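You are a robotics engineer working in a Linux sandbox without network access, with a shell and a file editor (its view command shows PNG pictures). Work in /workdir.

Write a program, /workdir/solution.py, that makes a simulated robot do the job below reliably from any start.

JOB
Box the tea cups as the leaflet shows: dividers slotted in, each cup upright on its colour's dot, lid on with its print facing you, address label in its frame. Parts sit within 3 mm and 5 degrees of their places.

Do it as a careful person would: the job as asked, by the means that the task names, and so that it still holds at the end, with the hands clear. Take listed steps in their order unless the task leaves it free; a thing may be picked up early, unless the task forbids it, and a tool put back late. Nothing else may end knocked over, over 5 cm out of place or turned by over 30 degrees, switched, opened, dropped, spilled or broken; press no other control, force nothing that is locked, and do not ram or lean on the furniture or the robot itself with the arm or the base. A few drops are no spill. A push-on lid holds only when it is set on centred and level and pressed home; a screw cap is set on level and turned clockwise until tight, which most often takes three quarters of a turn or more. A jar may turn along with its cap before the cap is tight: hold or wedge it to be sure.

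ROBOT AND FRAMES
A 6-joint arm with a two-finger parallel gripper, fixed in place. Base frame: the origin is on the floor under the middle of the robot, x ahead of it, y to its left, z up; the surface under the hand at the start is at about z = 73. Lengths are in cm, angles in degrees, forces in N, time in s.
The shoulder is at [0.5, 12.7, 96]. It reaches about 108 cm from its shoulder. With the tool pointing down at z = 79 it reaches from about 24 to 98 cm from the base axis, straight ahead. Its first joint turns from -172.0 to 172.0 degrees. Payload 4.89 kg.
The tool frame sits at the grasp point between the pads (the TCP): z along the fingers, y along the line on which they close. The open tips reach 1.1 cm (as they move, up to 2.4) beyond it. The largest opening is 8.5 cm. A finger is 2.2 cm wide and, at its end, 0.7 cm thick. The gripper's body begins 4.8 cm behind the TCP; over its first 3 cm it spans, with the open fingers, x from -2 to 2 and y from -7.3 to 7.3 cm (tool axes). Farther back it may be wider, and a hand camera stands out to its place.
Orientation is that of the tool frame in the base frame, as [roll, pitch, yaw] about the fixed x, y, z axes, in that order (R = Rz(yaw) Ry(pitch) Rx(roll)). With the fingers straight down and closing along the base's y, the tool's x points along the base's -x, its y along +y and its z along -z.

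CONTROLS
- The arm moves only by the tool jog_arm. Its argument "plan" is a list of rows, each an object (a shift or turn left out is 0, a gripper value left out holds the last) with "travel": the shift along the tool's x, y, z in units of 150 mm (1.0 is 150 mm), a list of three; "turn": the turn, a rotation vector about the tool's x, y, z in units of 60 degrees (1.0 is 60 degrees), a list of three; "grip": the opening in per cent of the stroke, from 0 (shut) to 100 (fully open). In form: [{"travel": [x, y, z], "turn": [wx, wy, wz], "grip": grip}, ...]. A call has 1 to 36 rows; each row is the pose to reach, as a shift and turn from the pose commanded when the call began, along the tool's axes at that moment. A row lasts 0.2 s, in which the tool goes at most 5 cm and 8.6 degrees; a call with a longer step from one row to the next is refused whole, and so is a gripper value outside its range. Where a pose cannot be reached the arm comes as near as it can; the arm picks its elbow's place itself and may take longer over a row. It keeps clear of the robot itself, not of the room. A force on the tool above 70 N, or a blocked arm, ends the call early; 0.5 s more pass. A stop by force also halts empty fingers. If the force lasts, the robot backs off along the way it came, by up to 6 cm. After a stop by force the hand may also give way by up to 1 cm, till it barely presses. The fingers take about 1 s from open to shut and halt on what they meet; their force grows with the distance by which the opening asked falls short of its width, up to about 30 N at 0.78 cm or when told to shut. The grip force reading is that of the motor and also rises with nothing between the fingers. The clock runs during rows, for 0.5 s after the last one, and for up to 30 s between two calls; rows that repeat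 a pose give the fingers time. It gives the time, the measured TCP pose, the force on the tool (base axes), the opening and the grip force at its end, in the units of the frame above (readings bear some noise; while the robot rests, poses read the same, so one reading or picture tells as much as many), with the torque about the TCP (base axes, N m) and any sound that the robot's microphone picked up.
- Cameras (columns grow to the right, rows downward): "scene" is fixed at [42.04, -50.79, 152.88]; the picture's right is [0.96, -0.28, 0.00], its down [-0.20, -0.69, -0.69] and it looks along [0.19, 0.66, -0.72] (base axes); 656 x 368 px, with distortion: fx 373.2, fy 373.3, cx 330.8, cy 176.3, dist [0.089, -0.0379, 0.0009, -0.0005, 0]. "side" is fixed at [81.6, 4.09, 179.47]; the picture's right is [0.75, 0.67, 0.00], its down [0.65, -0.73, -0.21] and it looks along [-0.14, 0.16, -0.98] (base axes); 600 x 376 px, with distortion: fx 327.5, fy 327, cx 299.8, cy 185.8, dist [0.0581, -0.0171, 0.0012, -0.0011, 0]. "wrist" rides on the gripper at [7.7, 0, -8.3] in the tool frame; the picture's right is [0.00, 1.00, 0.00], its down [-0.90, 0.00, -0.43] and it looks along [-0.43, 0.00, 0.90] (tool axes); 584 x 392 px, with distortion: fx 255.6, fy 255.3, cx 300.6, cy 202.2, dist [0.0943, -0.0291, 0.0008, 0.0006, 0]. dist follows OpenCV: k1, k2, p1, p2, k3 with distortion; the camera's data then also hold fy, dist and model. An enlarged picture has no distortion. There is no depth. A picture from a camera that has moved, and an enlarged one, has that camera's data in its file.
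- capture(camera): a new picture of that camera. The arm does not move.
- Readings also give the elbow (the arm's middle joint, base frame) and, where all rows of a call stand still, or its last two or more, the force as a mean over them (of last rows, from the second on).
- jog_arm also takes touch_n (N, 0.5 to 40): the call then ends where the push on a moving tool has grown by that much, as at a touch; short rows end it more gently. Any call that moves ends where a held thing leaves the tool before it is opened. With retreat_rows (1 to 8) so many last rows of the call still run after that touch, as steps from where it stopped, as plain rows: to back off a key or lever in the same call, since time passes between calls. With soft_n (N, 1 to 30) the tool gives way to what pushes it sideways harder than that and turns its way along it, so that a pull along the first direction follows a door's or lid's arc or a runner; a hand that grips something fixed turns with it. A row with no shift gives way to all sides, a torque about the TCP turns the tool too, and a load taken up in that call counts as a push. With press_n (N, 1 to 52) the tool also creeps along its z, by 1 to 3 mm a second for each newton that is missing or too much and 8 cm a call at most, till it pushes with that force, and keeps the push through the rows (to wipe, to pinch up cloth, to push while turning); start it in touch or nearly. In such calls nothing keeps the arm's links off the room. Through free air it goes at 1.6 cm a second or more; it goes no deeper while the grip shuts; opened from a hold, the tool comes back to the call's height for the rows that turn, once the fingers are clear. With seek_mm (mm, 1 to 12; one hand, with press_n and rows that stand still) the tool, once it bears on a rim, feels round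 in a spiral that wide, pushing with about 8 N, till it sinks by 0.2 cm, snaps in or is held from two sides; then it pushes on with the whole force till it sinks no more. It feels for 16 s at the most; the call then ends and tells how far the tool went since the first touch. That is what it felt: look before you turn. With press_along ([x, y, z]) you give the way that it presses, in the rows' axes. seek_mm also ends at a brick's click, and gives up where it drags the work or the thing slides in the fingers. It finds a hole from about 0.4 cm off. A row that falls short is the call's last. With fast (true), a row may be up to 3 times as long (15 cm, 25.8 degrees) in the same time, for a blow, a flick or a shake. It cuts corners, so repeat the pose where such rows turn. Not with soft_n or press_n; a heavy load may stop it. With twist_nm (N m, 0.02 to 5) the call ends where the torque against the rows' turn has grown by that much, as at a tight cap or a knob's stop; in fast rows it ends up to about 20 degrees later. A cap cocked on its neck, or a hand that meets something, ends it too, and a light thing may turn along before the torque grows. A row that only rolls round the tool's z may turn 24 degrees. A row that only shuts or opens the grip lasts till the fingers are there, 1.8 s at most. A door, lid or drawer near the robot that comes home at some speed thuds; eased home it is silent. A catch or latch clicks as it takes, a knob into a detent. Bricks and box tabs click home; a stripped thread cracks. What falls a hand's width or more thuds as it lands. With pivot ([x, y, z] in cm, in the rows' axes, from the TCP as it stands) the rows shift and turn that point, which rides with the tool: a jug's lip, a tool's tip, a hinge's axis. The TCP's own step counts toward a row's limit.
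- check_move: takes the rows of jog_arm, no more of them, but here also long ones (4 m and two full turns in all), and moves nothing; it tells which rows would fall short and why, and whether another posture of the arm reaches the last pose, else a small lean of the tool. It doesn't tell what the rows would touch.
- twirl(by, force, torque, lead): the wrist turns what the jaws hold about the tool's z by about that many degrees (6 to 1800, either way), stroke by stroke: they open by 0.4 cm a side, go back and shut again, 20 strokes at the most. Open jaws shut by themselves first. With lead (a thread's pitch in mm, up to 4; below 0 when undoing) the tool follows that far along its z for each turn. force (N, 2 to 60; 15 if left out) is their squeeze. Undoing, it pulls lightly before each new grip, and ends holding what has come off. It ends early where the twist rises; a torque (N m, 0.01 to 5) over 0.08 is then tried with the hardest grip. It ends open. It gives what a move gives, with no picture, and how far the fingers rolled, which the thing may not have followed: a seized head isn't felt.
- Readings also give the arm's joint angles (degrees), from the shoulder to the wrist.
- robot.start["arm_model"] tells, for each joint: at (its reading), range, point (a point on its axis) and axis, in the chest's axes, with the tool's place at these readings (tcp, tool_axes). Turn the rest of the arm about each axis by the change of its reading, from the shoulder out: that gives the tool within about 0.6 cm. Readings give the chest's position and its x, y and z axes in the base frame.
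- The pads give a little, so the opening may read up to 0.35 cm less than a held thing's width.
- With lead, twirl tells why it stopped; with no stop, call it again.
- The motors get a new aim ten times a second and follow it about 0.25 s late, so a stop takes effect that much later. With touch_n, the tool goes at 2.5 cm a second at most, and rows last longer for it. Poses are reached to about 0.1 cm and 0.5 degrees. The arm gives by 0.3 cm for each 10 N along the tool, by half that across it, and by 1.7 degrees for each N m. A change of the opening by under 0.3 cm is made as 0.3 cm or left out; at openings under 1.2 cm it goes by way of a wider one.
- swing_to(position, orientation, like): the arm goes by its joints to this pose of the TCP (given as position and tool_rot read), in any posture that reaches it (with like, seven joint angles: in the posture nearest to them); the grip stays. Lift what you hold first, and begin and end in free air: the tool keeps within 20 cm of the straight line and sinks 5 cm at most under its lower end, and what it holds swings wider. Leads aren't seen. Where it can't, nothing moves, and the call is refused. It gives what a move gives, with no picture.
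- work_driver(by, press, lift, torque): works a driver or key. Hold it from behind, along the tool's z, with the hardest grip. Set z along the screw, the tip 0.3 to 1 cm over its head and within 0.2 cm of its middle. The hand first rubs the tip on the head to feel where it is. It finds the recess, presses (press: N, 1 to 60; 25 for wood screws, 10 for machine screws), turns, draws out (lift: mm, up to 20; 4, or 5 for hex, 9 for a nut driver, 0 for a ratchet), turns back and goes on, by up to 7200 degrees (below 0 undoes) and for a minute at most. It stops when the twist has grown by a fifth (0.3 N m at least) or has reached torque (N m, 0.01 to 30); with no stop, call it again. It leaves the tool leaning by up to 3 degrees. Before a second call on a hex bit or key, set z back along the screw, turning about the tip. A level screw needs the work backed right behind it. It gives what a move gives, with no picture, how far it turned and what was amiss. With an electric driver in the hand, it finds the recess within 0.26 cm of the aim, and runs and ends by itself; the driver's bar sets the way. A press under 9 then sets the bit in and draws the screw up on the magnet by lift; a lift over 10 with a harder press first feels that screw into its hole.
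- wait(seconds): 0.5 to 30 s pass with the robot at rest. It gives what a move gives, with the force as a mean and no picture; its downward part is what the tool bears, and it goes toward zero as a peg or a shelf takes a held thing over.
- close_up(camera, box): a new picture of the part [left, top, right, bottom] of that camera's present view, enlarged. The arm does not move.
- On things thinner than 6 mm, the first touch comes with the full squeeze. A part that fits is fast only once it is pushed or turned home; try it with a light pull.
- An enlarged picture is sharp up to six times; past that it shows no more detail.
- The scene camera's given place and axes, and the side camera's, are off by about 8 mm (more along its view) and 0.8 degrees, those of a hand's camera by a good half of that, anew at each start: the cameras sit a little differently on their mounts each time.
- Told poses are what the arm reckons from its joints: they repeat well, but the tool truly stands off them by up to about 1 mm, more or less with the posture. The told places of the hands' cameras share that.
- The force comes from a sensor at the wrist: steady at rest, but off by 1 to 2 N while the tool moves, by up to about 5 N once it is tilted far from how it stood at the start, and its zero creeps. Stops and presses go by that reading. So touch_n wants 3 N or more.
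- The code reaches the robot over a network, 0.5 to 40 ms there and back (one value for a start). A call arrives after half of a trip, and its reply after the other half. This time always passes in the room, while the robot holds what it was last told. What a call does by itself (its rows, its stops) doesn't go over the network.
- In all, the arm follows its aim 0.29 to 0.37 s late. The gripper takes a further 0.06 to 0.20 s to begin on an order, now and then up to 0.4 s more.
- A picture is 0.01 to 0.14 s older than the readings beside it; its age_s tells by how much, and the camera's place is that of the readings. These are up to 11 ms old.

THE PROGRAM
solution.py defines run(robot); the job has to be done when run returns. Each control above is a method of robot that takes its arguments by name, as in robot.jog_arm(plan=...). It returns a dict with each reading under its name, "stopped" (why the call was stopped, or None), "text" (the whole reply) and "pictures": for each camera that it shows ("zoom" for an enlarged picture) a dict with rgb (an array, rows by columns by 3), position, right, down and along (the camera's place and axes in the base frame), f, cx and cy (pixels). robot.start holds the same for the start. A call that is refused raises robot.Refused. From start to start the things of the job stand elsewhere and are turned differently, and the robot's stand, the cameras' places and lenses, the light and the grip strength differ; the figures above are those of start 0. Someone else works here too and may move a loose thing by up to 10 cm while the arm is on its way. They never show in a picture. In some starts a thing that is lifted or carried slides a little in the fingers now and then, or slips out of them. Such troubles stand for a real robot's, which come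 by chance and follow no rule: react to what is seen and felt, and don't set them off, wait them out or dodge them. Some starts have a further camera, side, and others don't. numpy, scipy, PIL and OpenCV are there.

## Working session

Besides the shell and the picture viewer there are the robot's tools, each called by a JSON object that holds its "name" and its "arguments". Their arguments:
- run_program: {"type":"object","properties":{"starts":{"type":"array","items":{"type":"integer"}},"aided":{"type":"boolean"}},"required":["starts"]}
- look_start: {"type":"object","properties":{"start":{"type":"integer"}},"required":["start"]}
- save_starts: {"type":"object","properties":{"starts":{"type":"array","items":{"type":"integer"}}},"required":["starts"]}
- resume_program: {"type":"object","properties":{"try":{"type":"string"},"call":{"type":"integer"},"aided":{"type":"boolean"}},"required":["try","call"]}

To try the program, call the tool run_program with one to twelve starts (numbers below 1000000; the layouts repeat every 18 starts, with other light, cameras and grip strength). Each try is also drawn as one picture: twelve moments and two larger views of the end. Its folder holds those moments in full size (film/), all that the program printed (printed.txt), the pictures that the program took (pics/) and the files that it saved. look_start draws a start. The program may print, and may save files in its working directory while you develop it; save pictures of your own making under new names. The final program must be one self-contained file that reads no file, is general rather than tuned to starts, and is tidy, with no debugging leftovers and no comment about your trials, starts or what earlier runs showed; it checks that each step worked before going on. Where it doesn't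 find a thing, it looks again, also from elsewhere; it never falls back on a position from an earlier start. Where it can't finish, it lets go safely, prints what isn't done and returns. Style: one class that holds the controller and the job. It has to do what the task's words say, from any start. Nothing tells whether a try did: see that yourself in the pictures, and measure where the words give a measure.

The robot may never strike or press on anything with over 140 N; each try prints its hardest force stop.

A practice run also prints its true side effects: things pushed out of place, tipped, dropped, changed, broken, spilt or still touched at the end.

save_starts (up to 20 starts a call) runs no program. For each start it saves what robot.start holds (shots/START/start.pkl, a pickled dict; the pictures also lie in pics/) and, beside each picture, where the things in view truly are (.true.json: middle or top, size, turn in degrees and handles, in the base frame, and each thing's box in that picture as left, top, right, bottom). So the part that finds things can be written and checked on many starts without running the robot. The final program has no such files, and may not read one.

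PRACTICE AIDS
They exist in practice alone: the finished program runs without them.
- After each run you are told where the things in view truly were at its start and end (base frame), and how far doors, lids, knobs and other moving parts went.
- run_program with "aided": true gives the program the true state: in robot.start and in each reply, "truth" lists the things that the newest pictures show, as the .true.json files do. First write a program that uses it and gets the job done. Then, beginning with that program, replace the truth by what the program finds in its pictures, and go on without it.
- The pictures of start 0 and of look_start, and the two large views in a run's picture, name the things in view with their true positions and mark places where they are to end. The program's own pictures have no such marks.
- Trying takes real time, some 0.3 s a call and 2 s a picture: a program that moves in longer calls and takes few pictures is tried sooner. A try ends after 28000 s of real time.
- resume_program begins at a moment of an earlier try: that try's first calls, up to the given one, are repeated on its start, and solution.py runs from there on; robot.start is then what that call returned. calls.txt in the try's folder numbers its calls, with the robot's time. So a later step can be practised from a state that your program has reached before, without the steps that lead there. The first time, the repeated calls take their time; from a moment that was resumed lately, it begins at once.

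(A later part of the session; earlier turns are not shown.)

```bash
cd /workdir && sed -n 1,330p src/30_job.py
```

```text
    # ---------------------------------------------------------------- the table

    def on_table(self, point):
        """A place given along the box's axes from its middle, with its height over the table."""
        return self.in_box(point) - Z * FLOOR

    def beyond_box(self, points):
        local = (np.asarray(points) - self.box) @ self.box_axes
        return outside(local[..., 0], local[..., 1], BOX_HALF)

    def survey(self, wide=False):
        """Look over the table round the box and note where the parts are."""
        xs, ys = ((-22, -3, 16), np.linspace(-40, 40, 5)) if wide else ((-14, 10), np.linspace(-30, 30, 4))
        views = [self.look_at(self.on_table([x, y, 5]), 44 if wide else 38, 0, 8, 8)
                 for row, x in enumerate(xs) for y in ys[::(-1) ** row]]
        half = np.array([40, 56] if wide else [31, 46])
        self.cups = self.upright_cups(views, self.on_table([-2, 0, 0]), half)
        self.dividers = self.standing_dividers(views)
        self.lid = self.lid_in(views, self.on_table([-2, 0, 0]), half + 4)
        self.labels = [label for label in find_labels(views, self.on_table([-4, 0, LABEL_HEIGHT]), half - 2)[:3]
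                       if label.score > 0.8]
        if self.leaflet is None:
            leaflet = find_leaflet(views, self.on_table([17, 0, 0.5]), (11, 50))
            self.leaflet = leaflet if leaflet.score > 0.4 else None
        self.note_fallen_cups(views, self.on_table([-2, 0, 0]), half)

    def note_fixtures(self):
        """The racks under the dividers, and the stretch of table that the box and the cups show to be there."""
        self.racks = list(self.dividers)
        places = np.array([self.box] + [thing.place for thing in self.cups + self.dividers])
        local = (places - self.box) @ self.box_axes
        self.ground = local.min(0) + 2, local.max(0) - 2

    def clearance(self, points, but=None):
        """For each point, about how far it is from the nearest thing on the table."""
        blocks = [(self.on_table([0, 0, top]), self.box_yaw, BOX_HALF + margin)
                  for top, margin in ((WALL, 0.15), (FLOOR, 1.1))]
        blocks += [(at_height(rack.place, self.table + RACK_HEIGHT), rack.yaw, (0.2 * rack.length + 2, 1.2))
                   for rack in self.racks]
        if self.lid:
            blocks += [(self.lid.place, self.lid.yaw, LID_HALF),
                       (self.lid.place + Z * HANDLE_HEIGHT, self.lid.yaw, HANDLE_HALF)]
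        blocks += [(label.place, label.yaw, LABEL_HALF + 1) for label in self.labels[:1]]
        gaps = []
        for top, yaw, half in blocks:
            local = (points - top) @ turn(Z, yaw)
            gaps.append(np.maximum(outside(local[..., 0], local[..., 1], half), local[..., 2]))
        for cup in self.cups:
            if cup is not but:
                offset = points - cup_middle(cup)
                gaps.append(outside(offset @ cup.axis, np.linalg.norm(np.cross(offset, cup.axis), axis=-1),
                                    (CUP_HEIGHT / 2, CUP_RADIUS)))
        if self.leaflet:
            beside = np.abs((points - self.leaflet.place) @ turn(Z, self.leaflet.yaw) @ Y) - LEAFLET_WIDTH / 2
            gaps.append(np.maximum(beside, self.over_leaflet(points)) - 0.4)
        return np.min(gaps, axis=0)

    def room(self, place, axes, opening, but=None):
        """The least gap round the hand and wrist on the way straight down to a pose."""
        rises = np.arange(0, 10, 3)[:, None, None] * Z
        hand, joints = place + hand_points(opening) @ axes.T, self.posture(place, axes).joints
        return min(min(self.clearance(points + rises, but).min(), points[:, 2].min() - self.table) - radius
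                   for points, radius in ((hand, 0.0), (joints, 6.5)))

    def room_to_work(self, place, axes, opening, but=None):
        """The same gap, if the arm reaches the pose and can lift from it."""
        if not self.reaches(place, axes) or not self.reaches(place + Z * 4.5, axes, 0.1):
            return -np.inf
        room = self.room(place, axes, opening, but)
        return -np.inf if room > -0.2 and axes[2, 2] > -0.8 and self.meets_itself(place, axes) else room

    # ---------------------------------------------------------------- the dividers

    def standing_dividers(self, views):
        """The dividers that stand beside the box; the long one's rack is not taken for a short one."""
        def candidates(length, least):
            return [divider for divider in find_dividers(views, self.on_table([-4, 0, RACK_TOP]), (26, 42), length)
                    if divider.score > least and self.beyond_box(divider.place) > 0]

        found = candidates(LONG, 0.55)[:1]
        long_racks = [rack for rack in found + self.racks if rack.length == LONG]
        for divider in candidates(SHORT, 0.45):
            if (all(flat(divider.place - rack.place) > LONG / 2 for rack in long_racks)
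                    and all(flat(divider.place - other.place) > 2 for other in found)):
                found.append(divider)
        return found

    def slot_divider(self, length, top, yaw):
        """Fetch a divider and slide it into the grooves; its top edge is to end at top, along the yaw."""
        divider = next((divider for divider in self.dividers if divider.length == length), None)
        if divider is None:
            raise Trouble("no divider was found")
        self.dividers = [other for other in self.dividers if other is not divider]
        grip = np.array([0.0 if length == LONG else 2.2, 0.0, 1.7 - tip_reach(DIVIDER_THICKNESS)])
        sides = [side for side in wrap(divider.yaw + np.array([0, 180]))
                 if abs(self.posture(divider.place, facing(side)).roll) < ROLL_LIMIT - 8]
        divider.yaw = max(sides, key=lambda side: self.posture(divider.place + facing(side) @ grip, facing(side)).spare
                          - 0.01 * abs(side - yaw))
        divider = measure_divider(self.look_at(divider.place, 13 + 0.44 * length, divider.yaw, 8, -3), divider)
        if divider is None:
            raise Trouble("a divider is not where it was seen")
        axes = facing(divider.yaw)
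        place = divider.place + axes @ grip
        self.travel(place + Z * 3, axes, 12, 1.8)
        self.grip(place, DIVIDER_THICKNESS, "a divider")
        axes = facing(yaw)
        place = top + axes @ grip
        self.travel(place + Z * (DIVIDER_HEIGHT + 1.5), axes, 13.5)
        if length == LONG:
            enough, step, wall = 0.9, 0.3, self.box_axes @ X * (0.35 - BOX_HALF[0])
        else:
            enough, step = DIVIDER_HEIGHT / 2 + 0.05, 0.15
            wall = at_height(self.in_box(Y * (0.35 - BOX_HALF[1])) - top, 0)
        self.slide_in(place, axes, enough, step, partial(self.level_divider, place + Z * DIVIDER_HEIGHT, axes, wall))
        self.release()

    def level_divider(self, over, axes, wall, left):
        """A divider that did not stop at the rim's height has tilted in the fingers: press it level on a wall."""
        if abs(left - DIVIDER_HEIGHT + 0.2) > 0.3:
            self.travel(over + wall + Z * 3.2, axes, over[2] + 3.2 - self.table)
            self.lower(over + wall - Z * 0.6, 10, 0.2)
            self.travel(over + Z, axes, over[2] + 1 - self.table)

    def divider_is_home(self, length, top, yaw):
        """Push on both halves of the divider and feel whether its top edge is level with the walls."""
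        return all(-0.35 < self.push_down(top + turn(Z, yaw) @ X * side * 0.28 * length, 8) < 0.1 for side in (1, -1))

    # ---------------------------------------------------------------- the cups

    def upright_cups(self, views, centre, half):
        """The cups that stand on the table round the centre, and in the box."""
        cups = [cup for cup in find_cups(views, at_height(centre, self.table + CUP_HEIGHT), half)
                if self.beyond_box(cup.place) > 0]
        if self.beyond_box(centre) < np.min(half):
            cups += [cup for cup in find_cups(views, self.in_box(Z * CUP_HEIGHT), BOX_HALF + 3)
                     if self.beyond_box(cup.place) < 0 and cup.share > 0.5]
        return cups

    def note_fallen_cups(self, views, centre, half):
        """While cups are missing from the list, add those that lie on their sides on the table or on the box."""
        for rise, half in ((0, half), (WALL, BOX_HALF + 4), (FLOOR + CUP_HEIGHT, BOX_HALF + 4)):
            if len(self.cups) < len(CELLS):
                for place, yaw in find_fallen_cups(views, centre + Z * (rise + CUP_RADIUS), half):
                    if len(self.cups) < len(CELLS) and self.clearance(place - Z * 0.5) > 1.2:
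                        self.cups += filter(None, [fit_fallen_cup(views, place, yaw)])

    def measure_fallen_cup(self, cup):
        """The lying cup, seen closely from three sides."""
        middle = cup_middle(cup)
        views = [self.look_at(middle, 24, yaw, 10, 10) for yaw in (-50, 0, 50)]
        self.cups = [other for other in self.cups if other is not cup]
        seen = fit_fallen_cup(views, middle, heading(cup.axis))
        if not seen or seen.colour != cup.colour:
            raise Trouble(f"a fallen {cup.colour} cup is not where it was seen")
        self.cups.append(seen)
        return seen

    def cup_near(self, place, distance):
        return min((cup for cup in self.cups if flat(cup.place - place) < distance), default=None,
                   key=lambda cup: flat(cup.place - place))

    def note_cups(self, view, near):
        """Bring the list of cups up to date with a picture; returns the cup that stands near a place, if any."""
        found = [cup for cup in self.upright_cups([view], near, 13)
                 if flat(cup.place - near) < 2.4 or not self.cup_near(cup.place, 2.4)]
        self.cups = found + [cup for cup in self.cups if flat(cup.place - near) > 2.4]
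        return self.cup_near(near, 2.4)

    def cup_play(self, cup):
        """How much wider than the cup the jaws are to stand round it."""
        return TIGHT_PLAY if self.beyond_box(cup.place) < 0 else LOOSE_PLAY

    def plan_cup_grip(self, cup):
        """The grip of least cost that reaches the cup with room round the hand; None if there is none."""
        best = (-5.0, None)
        for grip in sorted(cup_grips(cup, self.cup_play(cup)), key=lambda grip: grip.cost):
            if 7.5 - grip.cost < best[0]:
                break
            room = self.room_to_work(cup.place + grip.tcp, grip.axes, grip.opening, cup)
            if room > -0.15:
                best = max(best, (12 * min(room, 0.5) + min(room, 1.5) - grip.cost, grip), key=lambda pair: pair[0])
        return best[1]

    def take_cup(self, cup):
        """Grip the cup, with fresh looks at it on the way. Returns the cup as it sits between the pads."""
        standing, colour = upright(cup), cup.colour
        if not standing:
            cup = self.measure_fallen_cup(cup)
        grip = self.plan_cup_grip(cup)
        if grip is None:
            raise Trouble(f"there is no room to take a {colour} cup")
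        for rise, height in ((9, 15), (4.5, 0)):
            self.travel(cup.place + grip.tcp + Z * rise, grip.axes, height, grip.opening)
            if standing:
                cup = self.note_cups(self.look(), cup.place)
            if cup is None or cup.colour != colour:
                raise Trouble(f"a {colour} cup is not where it was seen")
        self.move(cup.place + grip.tcp + Z * 3.5)
        self.grip(cup.place + grip.tcp, grip.width - 0.1, f"a {colour} cup", round(3 * abs(grip.axes[2, 1]), 1))
        self.cups = [other for other in self.cups if other is not cup]
        rim = self.aim - grip.tcp + grip.pinch - grip.squaring @ grip.pinch
        return SimpleNamespace(place=rim, axis=grip.squaring @ cup.axis, colour=colour)

    def put_cup(self, cup, rim, rotation):
        """Carry the held cup over, turned by the rotation, and set it down with its rim's middle at this place."""
        place, axes = rim + rotation @ (self.aim - cup.place), rotation @ self.aim_axes
        cup = SimpleNamespace(place=rim, axis=rotation @ cup.axis, colour=cup.colour)
        height = FLOOR + 2 * CUP_HEIGHT + 1.6 + place[2] - rim[2]
        self.travel(at_height(place, self.table + height), axes, height)
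        if self.lower(place - Z * 0.3, step=0.5) > 1.6:
            raise Trouble(f"a {cup.colour} cup did not go down")
        self.release(self.cup_play(cup))
        self.cups.append(cup)

    def free_spots(self, near):
        """Places on clear table where the upright hand reaches, the best first."""
        low, high = self.ground
        spots = self.on_table(level_grid(at_height((low + high) / 2, 0), (high - low)[:2] / 2, 1.5).reshape(-1, 3))
        gaps = self.clearance(spots + Z * 1.5) - CUP_RADIUS
        order = np.argsort(flat(spots - near) / 30 - np.minimum(gaps, 3.5))
        return [spots[k] for k in order if gaps[k] > 1 and self.reaches(spots[k] + Z * 7, facing(), 3)]

    def set_cup_aside(self, cup):
        """Stand the held cup on clear table; failing that, lay it where a slanted hand can take it by the mouth."""
        spots, opening = self.free_spots(cup.place)[:120:3], self.load.width + LOOSE_PLAY + 0.3
        for righting, middle, yaws in (
                (rotation_onto(cup.axis, Z), CUP_HEIGHT / 2, (0, 30, -30, 60, -60, 90, -90, 135, -135, 180)),
                (turn(Z, 180 - heading(cup.axis)), CUP_RADIUS, (0, 25, -25, 50, -50))):
            best = (0.3, None, None)
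            for spot, yaw in product(spots, yaws):
                rotation = turn(Z, yaw) @ righting
                rim = spot + Z * middle + rotation @ cup.axis * CUP_HEIGHT / 2
                room = self.room_to_work(rim + rotation @ (self.aim - cup.place), rotation @ self.aim_axes, opening)
                if middle == CUP_RADIUS and room > best[0]:
                    room = min(room + 0.4, self.room_to_work(rim + Z * 1.6, facing(yaw, -45), STROKE - 2))
                best = max(best, (min(room, 1.5) - abs(yaw) / 500, rim, rotation), key=lambda entry: entry[0])
                if best[0] > 1.2:
                    break
            if best[1] is not None:
                self.put_cup(cup, *best[1:])
                return
        raise Trouble(f"there is no room to set a {cup.colour} cup down")

    def loose_cup(self, colour):
        """The cup of this colour to pack next."""
        packed = [self.cup_near(self.in_box(cell), 2) for cell, dot in zip(CELLS, self.dot_colours) if dot == colour]
        cups = [cup for cup in self.cups if cup.colour == colour and all(cup is not other for other in packed)]
        if not cups:
            raise Trouble(f"no {colour} cup was found")
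        cups.sort(key=lambda cup: (not upright(cup), flat(cup.place - self.arm.shoulder)))
        return next((cup for cup in cups[:-1] if self.plan_cup_grip(cup)), cups[-1])

    def pack_cup(self, cell):
        """Bring a cup to the cell; one that the upright hand can't take is first set down where it can."""
        colour, rim = self.dot_colours[cell], self.in_box(CELLS[cell] + Z * CUP_HEIGHT)
        for _ in range(5):
            on_box = next((cup for cup in self.cups if not upright(cup) and self.beyond_box(cup_middle(cup)) < 1), None)
            cup = self.take_cup(on_box or self.cup_near(rim, 2) or self.loose_cup(colour))
            if cup.colour == colour and cup.axis[2] > 0.99 and self.aim_axes[2, 2] < -0.999:
                yaw = heading(-self.aim_axes[:, 0]) - self.box_yaw
                self.put_cup(cup, rim, turn(Z, np.copysign(45, yaw) - yaw))
                return
            self.set_cup_aside(cup)

    def cup_is_home(self, cell):
        """Look whether a cup of the dot's colour stands upright on it."""
        rim = self.in_box(CELLS[cell] + Z * CUP_HEIGHT)
        if np.linalg.norm(self.aim - rim - Z * 5) > 1.5:
            self.travel(rim + Z * 5, facing(self.box_yaw), 16)
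        self.set_jaws(STROKE)
        cup = self.note_cups(self.look(), rim)
        return bool(cup) and cup.colour == self.dot_colours[cell] and flat(cup.place - rim) < 0.22

    # ---------------------------------------------------------------- the lid

    def lid_in(self, views, centre, half):
        """The lid, lying on the table or on something."""
        tops = [at_height(centre, self.table + LID_HEIGHT + rise) for rise in (0, 1.2, 3, 5, 7.5)]
        lid = max((find_lid(views, top, half) for top in tops), key=lambda lid: lid.score)
        lid.axes = turn(Z, lid.yaw)
        return lid if lid.score > 1.0 else None

    def measure_lid(self, near):
        """Look closely at the lid whose top is near this place."""
        views = [self.look_at(near, 26, 0, 12, 8)]
        self.lid = self.lid_in(views, near, 24)
        if self.lid:
            frame = self.lid.place + self.lid.axes @ X * FRAME_AT
            views += [self.look_at(frame + Y * y, 19, 0, 18, 4) for y in (-6, 6)]
            self.lid = fit_lid(views, self.lid, (1.2, 0.6, 0.3, 0.15))
        return self.lid

    def take_lid(self):
        """Grip the lid by its handle. Returns the way from the middle of its top to the TCP."""
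        lid = self.lid and self.measure_lid(self.lid.place)
        if not lid:
            raise Trouble("the lid was not found")
        hold = Z * (HANDLE_HEIGHT + tip_reach(2 * HANDLE_HALF[1]) - 2.0)
        self.travel(lid.place + lid.axes @ (hold + Z * 4), lid.axes @ facing(180), lid.place[2] - self.table + 9, 4.5)
        lid = fit_lid([self.look()], lid, (0.6, 0.3, 0.15))
        if not lid:
            raise Trouble("the lid is not where it was seen")
        self.grip(lid.place + lid.axes @ hold, 2 * HANDLE_HALF[1], "the lid")
        return hold

    def close_lid(self):
        """Fetch the lid, look how it hangs in the fingers and lower it over the cups onto its seat."""
        hold = self.take_lid()
        seat, seat_axes = self.on_table([0, 0, LID_SEAT + LID_HEIGHT]), turn(Z, self.box_yaw - 90)
        place, axes = seat + hold, seat_axes @ facing(180)
        self.travel(place + Z * 8.2, axes, max(place[2] + 8.2, self.aim[2] + 3) - self.table)
        at, turned = self.pose()
        lid = SimpleNamespace(place=at - hold, axes=turned @ facing(180).T)
        lid = fit_lid([self.look()], lid, (1.2, 0.6, 0.3, 0.15))
        if not lid:
            raise Trouble("the lid has shifted in the fingers")
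        axes = axes @ turn(Y, -turn_vector(turned.T @ lid.axes @ facing(180))[1])
        place = seat + axes @ turned.T @ (at - lid.place)
        self.home_in(place + Z * 8, axes)
        if self.lower(place + Z * (WALL - LID_SEAT + 1.0)) > 0.3:
            raise Trouble("the lid does not pass the cups")
        self.feel_in(place)
        self.lower(self.aim - Z * 1.5, 15, 0.3)
        self.release(3)
        self.lid = SimpleNamespace(place=seat, axes=seat_axes, yaw=self.box_yaw - 90)

    def lid_is_home(self):
        """Look whether the lid sits on the box the right way round, and push both its ends home."""
        seat = self.on_table([0, 0, LID_SEAT + LID_HEIGHT])
```

View /workdir/v/ends_091.png

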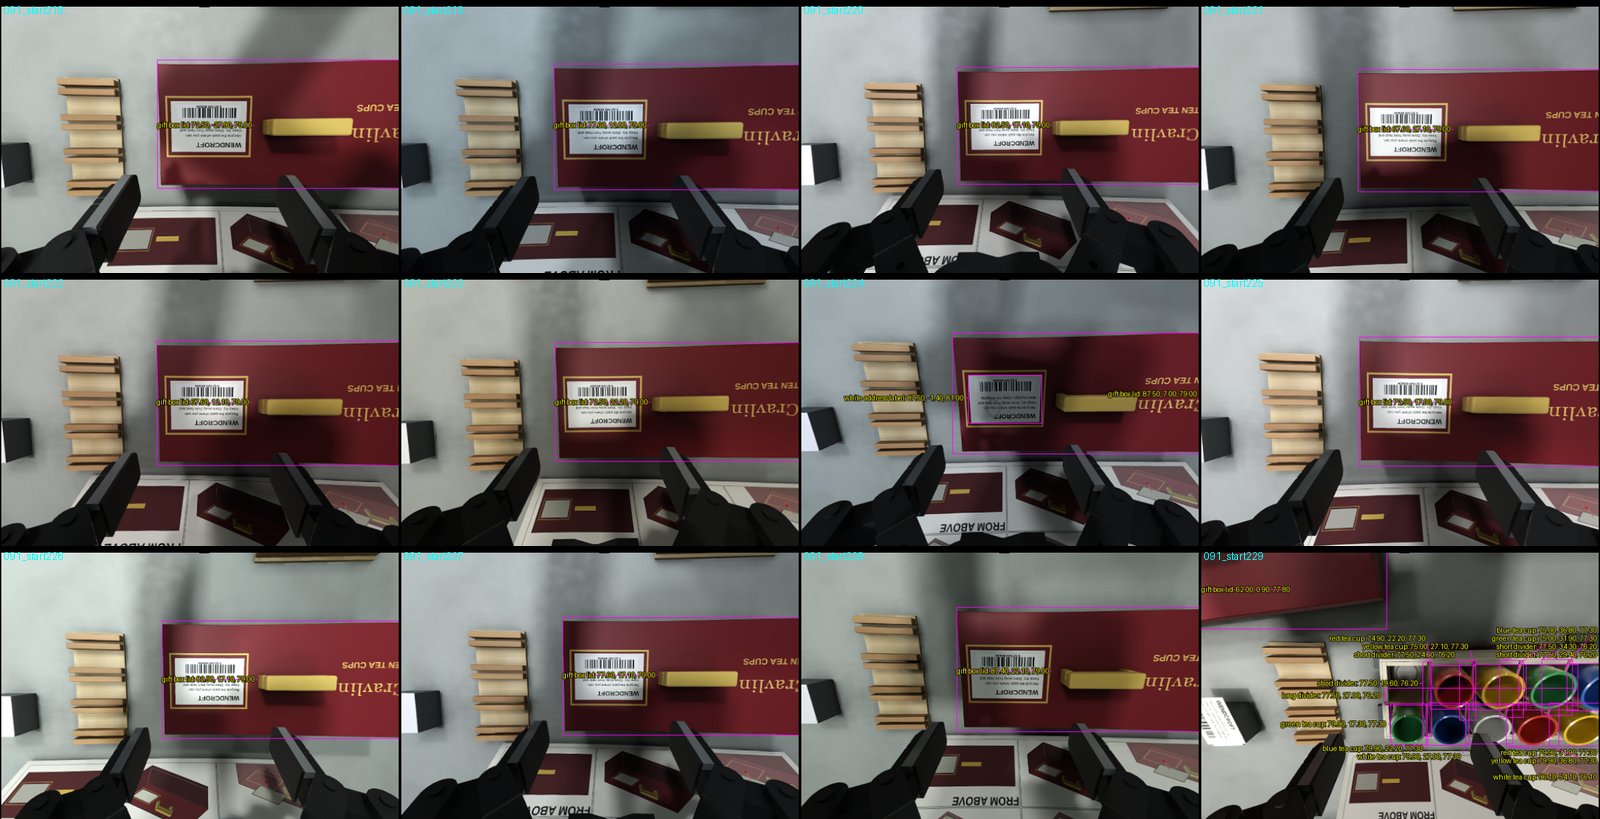

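```bash
cd /workdir && sed -n 330,530p src/30_job.py
```

```text
        seat = self.on_table([0, 0, LID_SEAT + LID_HEIGHT])
        lid = self.measure_lid(seat)
        if not lid or flat(lid.place - seat) > 0.5 or abs(wrap(lid.yaw - self.box_yaw + 90)) > 3:
            return False
        heights = [self.push_down(seat + self.box_axes @ Y * y, 12) for y in (FRAME_AT, -FRAME_AT)]
        return max(np.abs(heights)) < 0.25

    # ---------------------------------------------------------------- the label

    def holds_label(self):
        return 0.01 < self.reading["opening"] < 0.3

    def see_label(self, near, distance, yaw, pitch, thirds):
        """A picture of the place from this side, and the label in it, if the outline of these thirds is clear."""
        view = self.look_at(near, distance, yaw, pitch, 4)
        fits = (fit_label(view, guess, thirds) for guess in find_labels([view], near, 12)[:3])
        return view, next(filter(None, fits), None)

    def measure_label(self):
        """Look closely at the label on its block, from one side after another till its outline is clear."""
        for guess, side in product(self.labels, ((0, 20), (0, 0), (60, 15), (-60, 15))):
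            _, label = self.see_label(guess.place, 17, *side, (-1, 0))
            if label:
                return label
        raise Trouble("the label was not found")

    def take_label(self):
        """Pinch the end of the label that stands out over its block; the hand follows that end as it turns up."""
        label = self.measure_label()
        axes = pinching(label.yaw, 45)
        fold = label.place - turn(Z, label.yaw) @ X * LABEL_THIRD / 2

        def place(opening):
            return fold - axes[:, 2] * (tip_reach(opening) + np.sqrt(LABEL_THIRD ** 2 - opening ** 2 / 4) - LABEL_PINCH)

        self.travel(place(3.5) - axes[:, 2] * 3.5, axes, 20, 5.0)
        self.move(place(3.5), step=0.7)
        for opening in (3.5, 3.0, 2.4, 1.6):
            self.move(place(opening), opening=opening)
        self.move(place(0))
        self.set_jaws(0)
        self.move(self.aim + Z * 5)

    def frame(self):
        """The label's place on the closed box."""
        middle = self.on_table([0, -FRAME_AT, LID_SEAT + LID_HEIGHT])
        return SimpleNamespace(place=middle, yaw=self.box_yaw - 90)

    def label_miss(self, view, label):
        """How far the label lies off the frame in a picture, along it and across, and its turn; None for no label."""
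        frame = fit_level([view], rectangle(FRAME_HALF), self.frame(), (0.5, 0.25, 0.12), gold_line)
        frame = frame if frame.share > 0.4 else self.frame()
        return label and ((label.place - frame.place) @ turn(Z, frame.yaw), wrap(label.yaw - frame.yaw))

    def laid_label_miss(self, creep=0.0):
        """The same for the label under the hand, judged by its far third, once it has crept that much forward."""
        view = self.look()
        miss = self.label_miss(view, fit_label(view, self.frame(), (1,), 1.0))
        return miss and (miss[0] + X * creep, miss[1])

    def lay_label(self, goal):
        """Let the label down into the frame, far end first, and again till it lies right; then stand the hand up."""
        for tries_left in range(7, -1, -1):
            if not self.holds_label():
                raise Trouble("the label is not in the fingers")
            self.go(label_path(goal, LETTING_DOWN))
            miss = self.laid_label_miss(LABEL_CREEP)
            if not tries_left or within(miss, 0.13, 1.5):
                break
            self.go(label_path(goal, LETTING_DOWN[::-1]))
            if miss:
                (beyond, beside, _), turned = miss
                goal.pinch = np.clip(goal.pinch - beyond, 0.2, LABEL_THIRD - 0.1)
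                goal.place = goal.place - turn(Z, goal.yaw) @ Y * 0.8 * beside
                goal.yaw -= 0.7 * turned
        self.go(label_path(goal, STANDING_UP))

    def pin_label(self):
        """Set the label's fold down on the lid, loosen the jaws and slide the front fingertip down onto the label.

        The label is given time to come to rest after each touch.
        """
        for depth, force, step, further, opening in ((1.0, 4, 0.1, 0.15, LABEL_PLAY), (2.4, 8, 0.2, 0.08, None)):
            self.lower(self.aim - Z * depth, force, step)
            self.robot.wait(seconds=2)
            self.follow([(self.aim - Z * further, self.aim_axes)] * 3, opening, free=False)
            self.robot.wait(seconds=2)

    def peel_label(self, goal):
        """Pinch the near third that stands between the fingers again, and lift the label off the lid."""
        goal.pinch = LABEL_PINCH
        self.move(label_path(goal, [(0, 0, STANDING_UP[-1, 2])])[0][0], step=0.2)
        self.set_jaws(0)
        self.go(label_path(goal, np.vstack([LETTING_DOWN, STANDING_UP])[::-1]))

    def leave_label(self):
        """Open the jaws bit by bit with the front fingertip resting on the label, till the near third sinks flat."""
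        def fingertip(opening):
            return self.aim_axes @ [0, -opening / 2, tip_reach(opening)]

        rest = self.aim + fingertip(LABEL_PLAY)
        for opening in np.arange(LABEL_PLAY + 0.4, 3.1, 0.4):
            self.follow([(rest - fingertip(opening), self.aim_axes)] * 3, opening, free=False)
        self.move(self.aim + Z * 1.5, step=0.3)
        self.move(self.aim + Z * 4)

    def stick_label(self):
        """Lay the held label in its frame and press it on with the front fingertip; again if it shifts under that."""
        goal = self.frame()
        goal.pinch = LABEL_PINCH - 0.1
        goal.place -= turn(Z, goal.yaw) @ X * LABEL_CREEP
        place, axes = label_path(goal, LETTING_DOWN)[0]
        self.travel(place + Z * 0.6, axes, 22)
        for tries_left in range(7, -1, -1):
            self.lay_label(goal)
            self.pin_label()
            if not tries_left or within(self.laid_label_miss(), 0.22, 2.5):
                break
            self.peel_label(goal)
        self.leave_label()

    def label_lies_right(self):
        return within(self.label_miss(*self.see_label(self.frame().place, 16, 0, 20, (-1, 0, 1))), 0.3, 5)

    def label_is_home(self):
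        """Look whether the label lies in its frame, press it on all over and look again."""
        if not self.label_lies_right():
            return False
        for third in (-1, 0, 1):
            for side in (-1, 1):
                self.push_down(self.frame().place + self.box_axes @ [1.2 * side, third * LABEL_THIRD, 0], 10)
        return self.label_lies_right()

    # ---------------------------------------------------------------- the job

    def steps(self):
        """The leaflet's steps, each a list of parts with how the part is put in and how that is checked."""
        def part(name, put, check, *arguments, tries=TRIES):
            return SimpleNamespace(name=name, put=partial(put, *arguments), check=partial(check, *arguments),
                                   tries=tries)

        def divider(name, length, y, yaw):
            top = self.on_table([0, y, FLOOR + DIVIDER_HEIGHT])
            return part(name, self.slot_divider, self.divider_is_home, length, top, self.box_yaw + yaw)

        cups = [part(f"cup {cell + 1} ({colour})", self.pack_cup, self.cup_is_home, cell)
                for cell, colour in enumerate(self.dot_colours)]
        return [[divider("the long divider", LONG, 0, 90)],
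                [divider(f"short divider {k + 1}", SHORT, y, 0) for k, y in enumerate(NOTCHES)],
                cups[:5], cups[5:],
                [part("the lid", self.close_lid, self.lid_is_home)],
                [part("taking the label", self.take_label, self.holds_label)],
                [part("sticking the label on", self.stick_label, self.label_is_home, tries=1)]]

    def complete(self, parts):
        """Put in the parts of one step and strike them off. One that fails its check gets another turn at the end."""
        while parts:
            part = parts[0]
            trouble = Trouble(f"{part.name} did not come out right")
            try:
                part.put()
            except Trouble as raised:
                trouble = raised
                self.stand_clear()
            with suppress(Trouble):
                if part.check():
                    parts.pop(0)
                    continue
            part.tries -= 1
            if not part.tries:
                raise trouble
            parts.append(parts.pop(0))
            self.survey(wide=part.tries % 2 == 1)

    def work(self):
        """Do the whole job, or say what is left of it; the hand ends empty and clear either way."""
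        steps = []
        try:
            self.find_box()
            self.survey()
            self.note_fixtures()
            steps = self.steps()
            for parts in steps:
                self.complete(parts)
            print("Done: the cups are boxed, the lid is on and the label is in its frame.")
        except (Trouble, self.robot.Refused) as trouble:
            left = ", ".join(part.name for parts in steps for part in parts)
            print(f"Stopped: {trouble}. Not done: {left or 'the dividers, the cups, the lid, the label'}.")
        with suppress(self.robot.Refused):
            self.stand_clear()


def run(robot):
    CupBoxer(robot).work()
```

```bash
cd /workdir && grep -n "TROUBLE\|Trouble\|did not\|does not" runs/091_start225/log.txt | head -20; awk '/#20[5-9] /,/#235 /' runs/091_start225/log.txt | cut -c1-220 | head -80
```

```text
475:!! put_cup a white cup did not go down
476:!! set_cup_aside a white cup did not go down
477:!! pack_cup a white cup did not go down
575:!! slide_in a white cup does not go into its place
    #205 t 467.2 3  [50.3, 51.49, 83.04] [179.7, 0.1, 134.7] F [-0.5, 0.0, -0.2] M [0.0, -0.08, 0.02] o 6.05 0.0 
> lower [50.23, 51.46, 79.49] #205
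    #206 t 469.4 8 {'touch_n': 5} [50.28, 51.5, 79.54] [179.7, 0.1, 134.7] F [-0.6, -0.3, -0.4] M [0.04, -0.09, 0.0] o 6.05 0.1 
< lower 0.05
    #207 t 471.3 3  [50.26, 51.5, 79.57] [179.8, -0.2, 134.7] F [-0.96, 0.21, -0.01] M [-0.07, -0.1, 0.0] o 4.16 36.8 
< take_cup {place=[50.23, 51.46, 79.16] axis=[0.0, 0.0, 1.0] colour=yellow}
> put_cup {place=[50.23, 51.46, 79.16] axis=[0.0, 0.0, 1.0] colour=yellow} [74.95, 26.75, 80.46] R[0.0, 0.0, 0.0] #207
    #208 t 479.1 36  [68.64, 33.14, 88.6] [179.8, -0.2, 134.7] F [-1.0, -0.3, -1.1] M [0.03, -0.12, -0.02] o 4.16 37.2 
    #209 t 482.0 10  [75.02, 26.81, 88.54] [179.8, -0.1, 135.0] F [-0.5, 0.3, -1.1] M [-0.05, -0.07, -0.01] o 4.16 37.1 
> lower [74.95, 26.75, 80.49] #209
    #210 t 486.2 17 {'touch_n': 4} [74.94, 26.8, 80.76] [179.8, -0.1, 135.1] F [-0.3, 0.4, -0.3] M [-0.1, -0.09, 0.0] o 4.16 37.2 stopped in row 17: the force on the tool changed by as much as was asked; the commanded po
< lower 0.27
    #211 t 487.7 3  [74.94, 26.81, 80.76] [179.8, -0.1, 135.1] F [-0.41, 0.36, -0.31] M [-0.09, -0.07, 0.01] o 4.97 0.1 
    #212 t 489.1 4  [74.99, 26.8, 85.2] [179.8, -0.1, 135.2] F [-0.4, -0.4, -0.6] M [0.05, -0.06, -0.03] o 4.97 0.0 
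> cup_is_home 4 #212
    #213 t 491.0 3  [74.99, 26.8, 85.19] [179.8, -0.1, 135.2] F [-0.64, -0.02, -0.85] M [-0.02, -0.06, -0.03] o 8.51 0.1 
  look cup_is_home #214
> note_cups view [74.95, 26.75, 80.46] #214
< note_cups {place=[74.92, 26.76, 80.46] axis=[0.0, 0.0, 1.0] colour=yellow share=0.83}
< cup_is_home True
> pack_cup 5 #214
> take_cup {place=[94.59, 46.95, 79.16] axis=[0.0, 0.0, 1.0] colour=white share=1.00} #214
> plan_cup_grip {place=[94.59, 46.95, 79.16] axis=[0.0, 0.0, 1.0] colour=white share=1.00} #214
< plan_cup_grip {axes=R[180.0, 35.0, 160.0] pinch=[-0.0, -0.0, -1.53] tcp=[-0.66, 0.24, -0.52] width=4.20 opening=6.00 cost=1.84 squaring=R[-0.0, 0.0, 0.0]}
    #215 t 495.3 13  [93.98, 47.15, 87.57] [-179.9, 35.0, 160.0] F [-0.6, 2.0, -0.6] M [-0.27, -0.05, -0.17] o 6.05 0.0 
  look take_cup #216
> note_cups view [94.59, 46.95, 79.16] #216
< note_cups {place=[94.47, 47.01, 79.16] axis=[0.0, 0.0, 1.0] colour=white share=0.58}
    #217 t 496.6 3  [93.87, 47.17, 83.1] [-179.9, 35.0, 160.0] F [-0.5, 1.7, -1.4] M [-0.23, -0.13, -0.15] o 6.05 0.1 
  look take_cup #218
> note_cups view [94.47, 47.01, 79.16] #218
< note_cups {place=[94.59, 46.98, 79.16] axis=[0.0, 0.0, 1.0] colour=white share=0.69}
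    #219 t 497.8 2  [93.97, 47.24, 82.05] [-179.9, 35.0, 160.0] F [-1.0, 1.9, -1.5] M [-0.26, -0.19, -0.15] o 6.05 0.1 
> lower [93.93, 47.23, 78.64] #219
    #220 t 499.8 7 {'touch_n': 5} [93.99, 47.22, 78.57] [-179.9, 35.0, 160.0] F [-0.8, 2.0, -1.5] M [-0.26, -0.16, -0.15] o 6.05 0.0 
< lower -0.07
    #221 t 501.6 3  [93.99, 47.22, 78.59] [-179.9, 35.0, 159.9] F [-0.62, 1.66, -1.36] M [-0.24, -0.12, -0.15] o 4.21 37.4 
< take_cup {place=[94.59, 46.98, 79.16] axis=[0.0, 0.0, 1.0] colour=white}
> set_cup_aside {place=[94.59, 46.98, 79.16] axis=[0.0, 0.0, 1.0] colour=white} #221
> put_cup {place=[94.59, 46.98, 79.16] axis=[0.0, 0.0, 1.0] colour=white} [80.64, 46.87, 79.16] R[0.0, 0.0, 0.0] #221
    #222 t 507.5 26  [80.0, 47.16, 87.74] [-179.9, 35.0, 159.9] F [0.0, 2.4, -2.3] M [-0.31, -0.08, -0.22] o 4.16 36.4 
> lower [79.97, 47.12, 78.34] #222
    #223 t 511.5 19 {'touch_n': 4} [80.03, 47.17, 80.23] [-179.9, 35.0, 159.9] F [-0.4, 2.2, -0.9] M [-0.28, -0.14, -0.16] o 4.16 36.3 stopped in row 17: the force on the tool changed by as much as was asked; the command
< lower 1.89
!! put_cup a white cup did not go down
!! set_cup_aside a white cup did not go down
!! pack_cup a white cup did not go down
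> stand_clear #223
    #224 t 517.8 28  [93.89, 47.15, 82.67] [-179.9, 35.0, 159.9] F [-0.9, 2.0, -2.1] M [-0.27, -0.17, -0.17] o 4.16 36.6 
> slide_in [93.93, 47.23, 78.64] R[-180.0, 35.0, 160.0] 1.00 #224
    #225 t 518.8 2  [93.89, 47.15, 82.67] [-179.9, 35.0, 159.9] F [-0.8, 1.5, -1.8] M [-0.21, -0.13, -0.14] o 4.16 36.8 
    #226 t 519.8 2  [93.92, 47.27, 82.56] [-179.9, 35.0, 160.0] F [-0.3, 2.0, -1.4] M [-0.27, -0.05, -0.18] o 4.16 37.4 
    #227 t 520.9 2  [93.95, 47.25, 82.72] [-179.9, 35.0, 160.4] F [-0.7, 2.1, -1.8] M [-0.28, -0.11, -0.18] o 4.16 36.7 
> lower [93.93, 47.23, 78.49] #227
    #228 t 523.7 15 {'touch_n': 4} [93.96, 47.22, 80.25] [-179.9, 35.0, 160.4] F [-0.7, 2.4, -1.0] M [-0.3, -0.12, -0.19] o 4.12 35.5 stopped in row 12: the force on the tool changed by as much as was asked; the commande
< lower 1.76
    #229 t 525.0 3  [93.97, 47.2, 81.01] [-179.9, 35.0, 160.4] F [-1.0, 2.0, -2.3] M [-0.27, -0.2, -0.17] o 4.12 35.0 
    #230 t 526.0 2  [93.89, 47.33, 81.02] [-179.9, 35.0, 160.0] F [-0.7, 1.9, -2.0] M [-0.26, -0.15, -0.17] o 4.12 35.2 
> lower [93.93, 47.34, 78.49] #230
    #231 t 527.5 9 {'touch_n': 4} [93.91, 47.34, 80.24] [-179.9, 35.0, 160.0] F [-0.9, 1.8, -0.4] M [-0.25, -0.14, -0.12] o 4.12 35.3 stopped in row 5: the force on the tool changed by as much as was asked; the commanded
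< lower 1.75
    #232 t 528.8 3  [93.9, 47.31, 81.03] [-179.9, 35.0, 159.9] F [-0.6, 1.3, -2.2] M [-0.19, -0.15, -0.14] o 4.12 35.5 
    #233 t 529.8 2  [93.94, 47.07, 81.01] [-179.9, 35.0, 159.9] F [-1.3, 1.9, -1.7] M [-0.25, -0.17, -0.17] o 4.12 35.4 
    #234 t 530.9 2  [93.9, 47.18, 81.13] [-179.9, 35.0, 159.9] F [-0.6, 2.4, -1.3] M [-0.29, -0.08, -0.21] o 4.12 35.4 
    #235 t 531.9 2  [93.95, 47.06, 80.95] [179.7, 35.0, 160.0] F [-0.8, 2.1, -1.6] M [-0.26, -0.13, -0.17] o 4.12 35.7 
```

```bash
cd /workdir && sed -n 568,660p runs/091_start225/log.txt | cut -c1-200; ls runs/091_start225 | head -80
```

```text
    #284 t 593.0 2  [93.73, 47.25, 80.99] [-179.9, 34.9, 160.0] F [-0.9, 1.9, -1.6] M [-0.24, -0.13, -0.15] o 4.12 35.0 
    #285 t 594.1 2  [93.73, 47.12, 81.12] [-179.9, 34.9, 160.0] F [-1.2, 1.7, -1.4] M [-0.22, -0.16, -0.14] o 4.12 35.2 
    #286 t 595.1 2  [93.64, 47.26, 80.96] [-179.9, 35.4, 160.0] F [-1.0, 2.2, -1.4] M [-0.27, -0.14, -0.2] o 4.12 35.4 
> lower [93.69, 47.23, 78.49] #286
    #287 t 596.8 9 {'touch_n': 4} [93.64, 47.24, 80.22] [-180.0, 35.5, 160.0] F [-0.6, 2.2, 0.0] M [-0.29, -0.1, -0.18] o 4.12 35.4 stopped in row 6: the force on the tool changed by as much as was as
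< lower 1.73
    #288 t 598.0 3  [93.65, 47.25, 80.98] [-179.9, 35.4, 160.0] F [-0.9, 2.1, -2.0] M [-0.28, -0.15, -0.18] o 4.12 34.8 
!! slide_in a white cup does not go into its place
    #289 t 599.7 3  [93.65, 47.25, 80.98] [-179.9, 35.4, 160.0] F [-0.86, 2.2, -1.48] M [-0.27, -0.17, -0.18] o 5.45 0.1 
    #290 t 601.1 4  [93.66, 47.25, 85.52] [-179.9, 35.4, 160.0] F [-1.0, 1.6, -1.3] M [-0.24, -0.17, -0.14] o 5.45 0.0 
    #291 t 602.8 5  [93.66, 47.25, 88.95] [-180.0, 35.4, 160.0] F [-0.3, 1.9, -1.2] M [-0.25, -0.06, -0.2] o 5.45 0.0 
> cup_is_home 5 #291
    #292 t 607.2 19  [70.07, 7.19, 85.32] [179.8, -0.3, -179.9] F [-0.6, 0.2, -0.2] M [-0.04, -0.08, 0.0] o 5.45 0.1 
    #293 t 609.1 3  [70.08, 7.19, 85.32] [179.8, -0.3, -179.9] F [-0.68, 0.16, -0.12] M [-0.06, -0.05, -0.01] o 8.51 0.1 
  look cup_is_home #294
> note_cups view [70.03, 7.16, 80.46] #294
< cup_is_home False
> survey #294
    #295 t 612.2 12  [58.69, -13.1, 105.98] [179.6, -8.2, -179.8] F [-1.0, 0.5, -0.6] M [-0.06, -0.13, 0.0] o 8.51 0.0 
  look survey #296
    #297 t 614.3 7  [58.81, 6.95, 106.13] [179.7, -8.2, -179.8] F [-0.8, -0.1, -0.6] M [0.02, -0.13, 0.01] o 8.51 0.1 
  look survey #298
    #299 t 616.4 7  [58.77, 26.92, 106.1] [179.7, -8.2, -179.8] F [-0.7, -0.1, -0.3] M [0.01, -0.1, 0.0] o 8.51 0.1 
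  look survey #300
    #301 t 618.5 7  [58.82, 46.97, 106.09] [-179.9, -7.8, -179.9] F [-1.0, 0.3, -0.5] M [-0.04, -0.13, 0.01] o 8.51 0.0 
  look survey #302
    #303 t 620.6 7  [77.32, 46.42, 105.77] [179.9, 2.0, 179.8] F [-0.8, 0.6, -1.0] M [-0.09, -0.1, -0.01] o 8.51 0.0 
  look survey #304
    #305 t 622.9 8  [81.58, 26.43, 106.13] [-180.0, -7.9, 179.9] F [-1.0, 0.3, -0.9] M [-0.04, -0.1, -0.01] o 8.51 0.1 
  look survey #306
    #307 t 625.0 7  [82.71, 6.92, 106.15] [-180.0, -7.9, 179.9] F [-0.6, 0.1, 0.0] M [-0.01, -0.08, 0.01] o 8.51 0.0 
  look survey #308
    #309 t 627.1 7  [82.68, -13.12, 106.13] [-180.0, -7.9, 179.9] F [-1.2, 0.1, -0.6] M [-0.02, -0.14, 0.0] o 8.51 0.2 
  look survey #310
   < {place=[94.16, 47.03, 79.16] axis=[0.0, 0.0, 1.0] colour=white share=1.00}
   < {place=[78.49, 39.0, 79.16] axis=[0.0, 0.0, 1.0] colour=yellow share=0.93}
   < {place=[70.0, 45.32, 79.16] axis=[0.0, 0.0, 1.0] colour=green share=0.83}
   < {place=[64.35, 55.83, 79.16] axis=[0.0, 0.0, 1.0] colour=red share=0.93}
   < {place=[60.33, 38.06, 79.16] axis=[0.0, 0.0, 1.0] colour=blue share=0.86}
   < {place=[74.96, 26.77, 80.46] axis=[0.0, 0.0, 1.0] colour=yellow share=0.91}
   < {place=[74.96, 16.95, 80.46] axis=[0.0, 0.0, 1.0] colour=white share=0.86}
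   < {place=[75.0, 12.07, 80.46] axis=[0.0, 0.0, 1.0] colour=blue share=0.93}
   < {place=[74.95, 7.05, 80.46] axis=[0.0, 0.0, 1.0] colour=green share=0.93}
   < {place=[74.95, 21.82, 80.46] axis=[0.0, 0.0, 1.0] colour=red share=0.92}
   < {place=[54.33, 20.08, 77.44] yaw=90.00 length=25.00 score=0.57}
   < {place=[77.13, -5.72, 77.44] yaw=90.00 length=10.30 score=0.53}
   < {place=[72.93, -5.72, 77.44] yaw=92.00 length=10.30 score=0.48}
   < {place=[67.65, -5.72, 77.44] yaw=90.00 length=10.30 score=0.47}
   < {place=[55.99, -6.3, 79.86] yaw=267.00 score=1.51 axes=R[0.0, 0.0, -93.0]}
   < {place=[76.14, -18.29, 76.48] yaw=0.00 score=1.37}
   < {place=[84.27, 17.64, 73.46] yaw=2.00 score=0.80}
> pack_cup 6 #310
> take_cup {place=[64.35, 55.83, 79.16] axis=[0.0, 0.0, 1.0] colour=red share=0.93} #310
> plan_cup_grip {place=[64.35, 55.83, 79.16] axis=[0.0, 0.0, 1.0] colour=red share=0.93} #310
< plan_cup_grip {axes=R[180.0, 0.0, 135.0] pinch=[-0.0, -0.0, -0.9] tcp=[0.0, -0.0, 0.33] width=4.20 opening=6.00 cost=0.00 squaring=R[0.0, 0.0, 0.0]}
    #311 t 651.3 23  [64.33, 55.89, 88.48] [-179.8, 0.1, 135.0] F [-0.7, 0.2, 0.0] M [-0.02, -0.1, -0.02] o 6.05 0.0 
  look take_cup #312
> note_cups view [64.35, 55.83, 79.16] #312
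< note_cups {place=[64.33, 55.77, 79.16] axis=[0.0, 0.0, 1.0] colour=red share=0.58}
    #313 t 652.7 3  [64.34, 55.77, 84.02] [-179.8, 0.1, 135.0] F [-0.8, 0.6, -0.3] M [-0.09, -0.11, 0.0] o 6.05 0.2 
  look take_cup #314
> note_cups view [64.33, 55.77, 79.16] #314
< note_cups {place=[64.36, 55.83, 79.16] axis=[0.0, 0.0, 1.0] colour=red share=0.56}
    #315 t 654.0 3  [64.36, 55.85, 83.0] [-179.9, 0.1, 135.1] F [-0.4, 0.7, 0.3] M [-0.09, -0.05, -0.01] o 6.05 0.1 
> lower [64.36, 55.83, 79.49] #315
    #316 t 656.2 8 {'touch_n': 5} [64.35, 55.86, 79.5] [-179.9, 0.1, 135.0] F [-1.5, 0.2, -0.4] M [-0.04, -0.19, 0.0] o 6.05 0.0 
< lower 0.01
    #317 t 658.1 3  [64.34, 55.86, 79.53] [-179.8, 0.1, 135.1] F [-1.45, 0.35, -0.22] M [-0.07, -0.19, 0.0] o 4.16 37.7 
< take_cup {place=[64.36, 55.83, 79.16] axis=[0.0, 0.0, 1.0] colour=red}
> put_cup {place=[64.36, 55.83, 79.16] axis=[0.0, 0.0, 1.0] colour=red} [70.04, 12.06, 80.46] R[0.0, 0.0, -0.0] #317
    #318 t 665.9 36  [67.62, 30.49, 88.55] [-179.9, 0.1, 135.0] F [-1.2, 0.0, -0.9] M [-0.01, -0.15, -0.02] o 4.16 37.0 
    #319 t 670.6 20  [69.97, 12.01, 88.47] [-179.8, 0.1, 135.0] F [-0.7, 0.6, -0.4] M [-0.09, -0.09, -0.02] o 4.16 37.5 
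> lower [70.04, 12.06, 80.49] #319
    #320 t 674.8 17 {'touch_n': 4} [70.04, 12.06, 80.73] [-179.8, 0.1, 135.1] F [-0.4, 0.1, -0.2] M [-0.02, -0.12, 0.01] o 4.16 37.4 stopped in row 17: the force on the tool changed by as much as was 
< lower 0.24
    #321 t 676.5 3  [70.04, 12.05, 80.74] [179.7, -0.2, 135.1] F [-0.96, 0.52, -0.1] M [-0.07, -0.16, 0.01] o 4.97 0.1 
    #322 t 677.9 4  [70.0, 12.03, 85.22] [179.7, -0.2, 135.1] F [-1.1, 0.4, -0.5] M [-0.06, -0.15, -0.02] o 4.97 0.1 
> cup_is_home 6 #322
    #323 t 679.8 3  [70.0, 12.03, 85.22] [179.7, -0.2, 135.1] F [-0.87, 0.53, -0.69] M [-0.05, -0.16, -0.02] o 8.51 0.1 
  look cup_is_home #324
> note_cups view [70.04, 12.06, 80.46] #324
< note_cups {place=[70.01, 12.04, 80.46] axis=[0.0, 0.0, 1.0] colour=red share=0.81}
< cup_is_home True
> pack_cup 7 #324
> take_cup {place=[78.49, 39.0, 79.16] axis=[0.0, 0.0, 1.0] colour=yellow share=0.93} #324
> plan_cup_grip {place=[78.49, 39.0, 79.16] axis=[0.0, 0.0, 1.0] colour=yellow share=0.93} #324
< plan_cup_grip {axes=R[180.0, 0.0, 135.0] pinch=[-0.0, -0.0, -0.9] tcp=[0.0, -0.0, 0.33] width=4.20 opening=6.00 cost=0.00 squaring=R[0.0, 0.0, 0.0]}
    #325 t 683.6 11  [78.55, 38.91, 88.55] [179.8, -0.1, 135.0] F [-0.6, 0.1, -0.7] M [-0.01, -0.09, -0.02] o 6.05 0.0 
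  look take_cup #326
> note_cups view [78.49, 39.0, 79.16] #326
< note_cups {place=[78.41, 38.99, 79.16] axis=[0.0, 0.0, 1.0] colour=yellow share=0.56}
    #327 t 685.0 3  [78.46, 38.94, 84.07] [179.7, -0.2, 135.1] F [-0.6, 0.1, -0.5] M [-0.02, -0.08, -0.01] o 6.05 0.0 
  look take_cup #328
calls.txt
film
film.png
log.txt
pics
printed.txt
solution.py
state101.pkl
state127.pkl
state145.pkl
state159.pkl
state172.pkl
state186.pkl
state200.pkl
state214.pkl
state310.pkl
state324.pkl
state337.pkl
state36.pkl
state366.pkl
state379.pkl
state404.pkl
state438.pkl
state485.pkl
state516.pkl
state52.pkl
state527.pkl
state68.pkl
state83.pkl
v022_survey.pkl
v024_survey.pkl
v026_survey.pkl
v028_survey.pkl
v030_survey.pkl
v032_survey.pkl
v034_survey.pkl
v036_survey.pkl
v038_slot_divider.pkl
v054_slot_divider.pkl
v070_slot_divider.pkl
v085_slot_divider.pkl
v103_slot_divider.pkl
v113_survey.pkl
v115_survey.pkl
v117_survey.pkl
v119_survey.pkl
v121_survey.pkl
v123_survey.pkl
v125_survey.pkl
v127_survey.pkl
v129_slot_divider.pkl
v147_take_cup.pkl
v149_take_cup.pkl
v159_cup_is_home.pkl
v161_take_cup.pkl
v163_take_cup.pkl
v172_cup_is_home.pkl
v174_take_cup.pkl
v176_take_cup.pkl
v186_cup_is_home.pkl
v188_take_cup.pkl
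v190_take_cup.pkl
v200_cup_is_home.pkl
v202_take_cup.pkl
v204_take_cup.pkl
v214_cup_is_home.pkl
v216_take_cup.pkl
v218_take_cup.pkl
v294_cup_is_home.pkl
v296_survey.pkl
v298_survey.pkl
v300_survey.pkl
v302_survey.pkl
v304_survey.pkl
v306_survey.pkl
v308_survey.pkl
v310_survey.pkl
v312_take_cup.pkl
v314_take_cup.pkl
v324_cup_is_home.pkl
```

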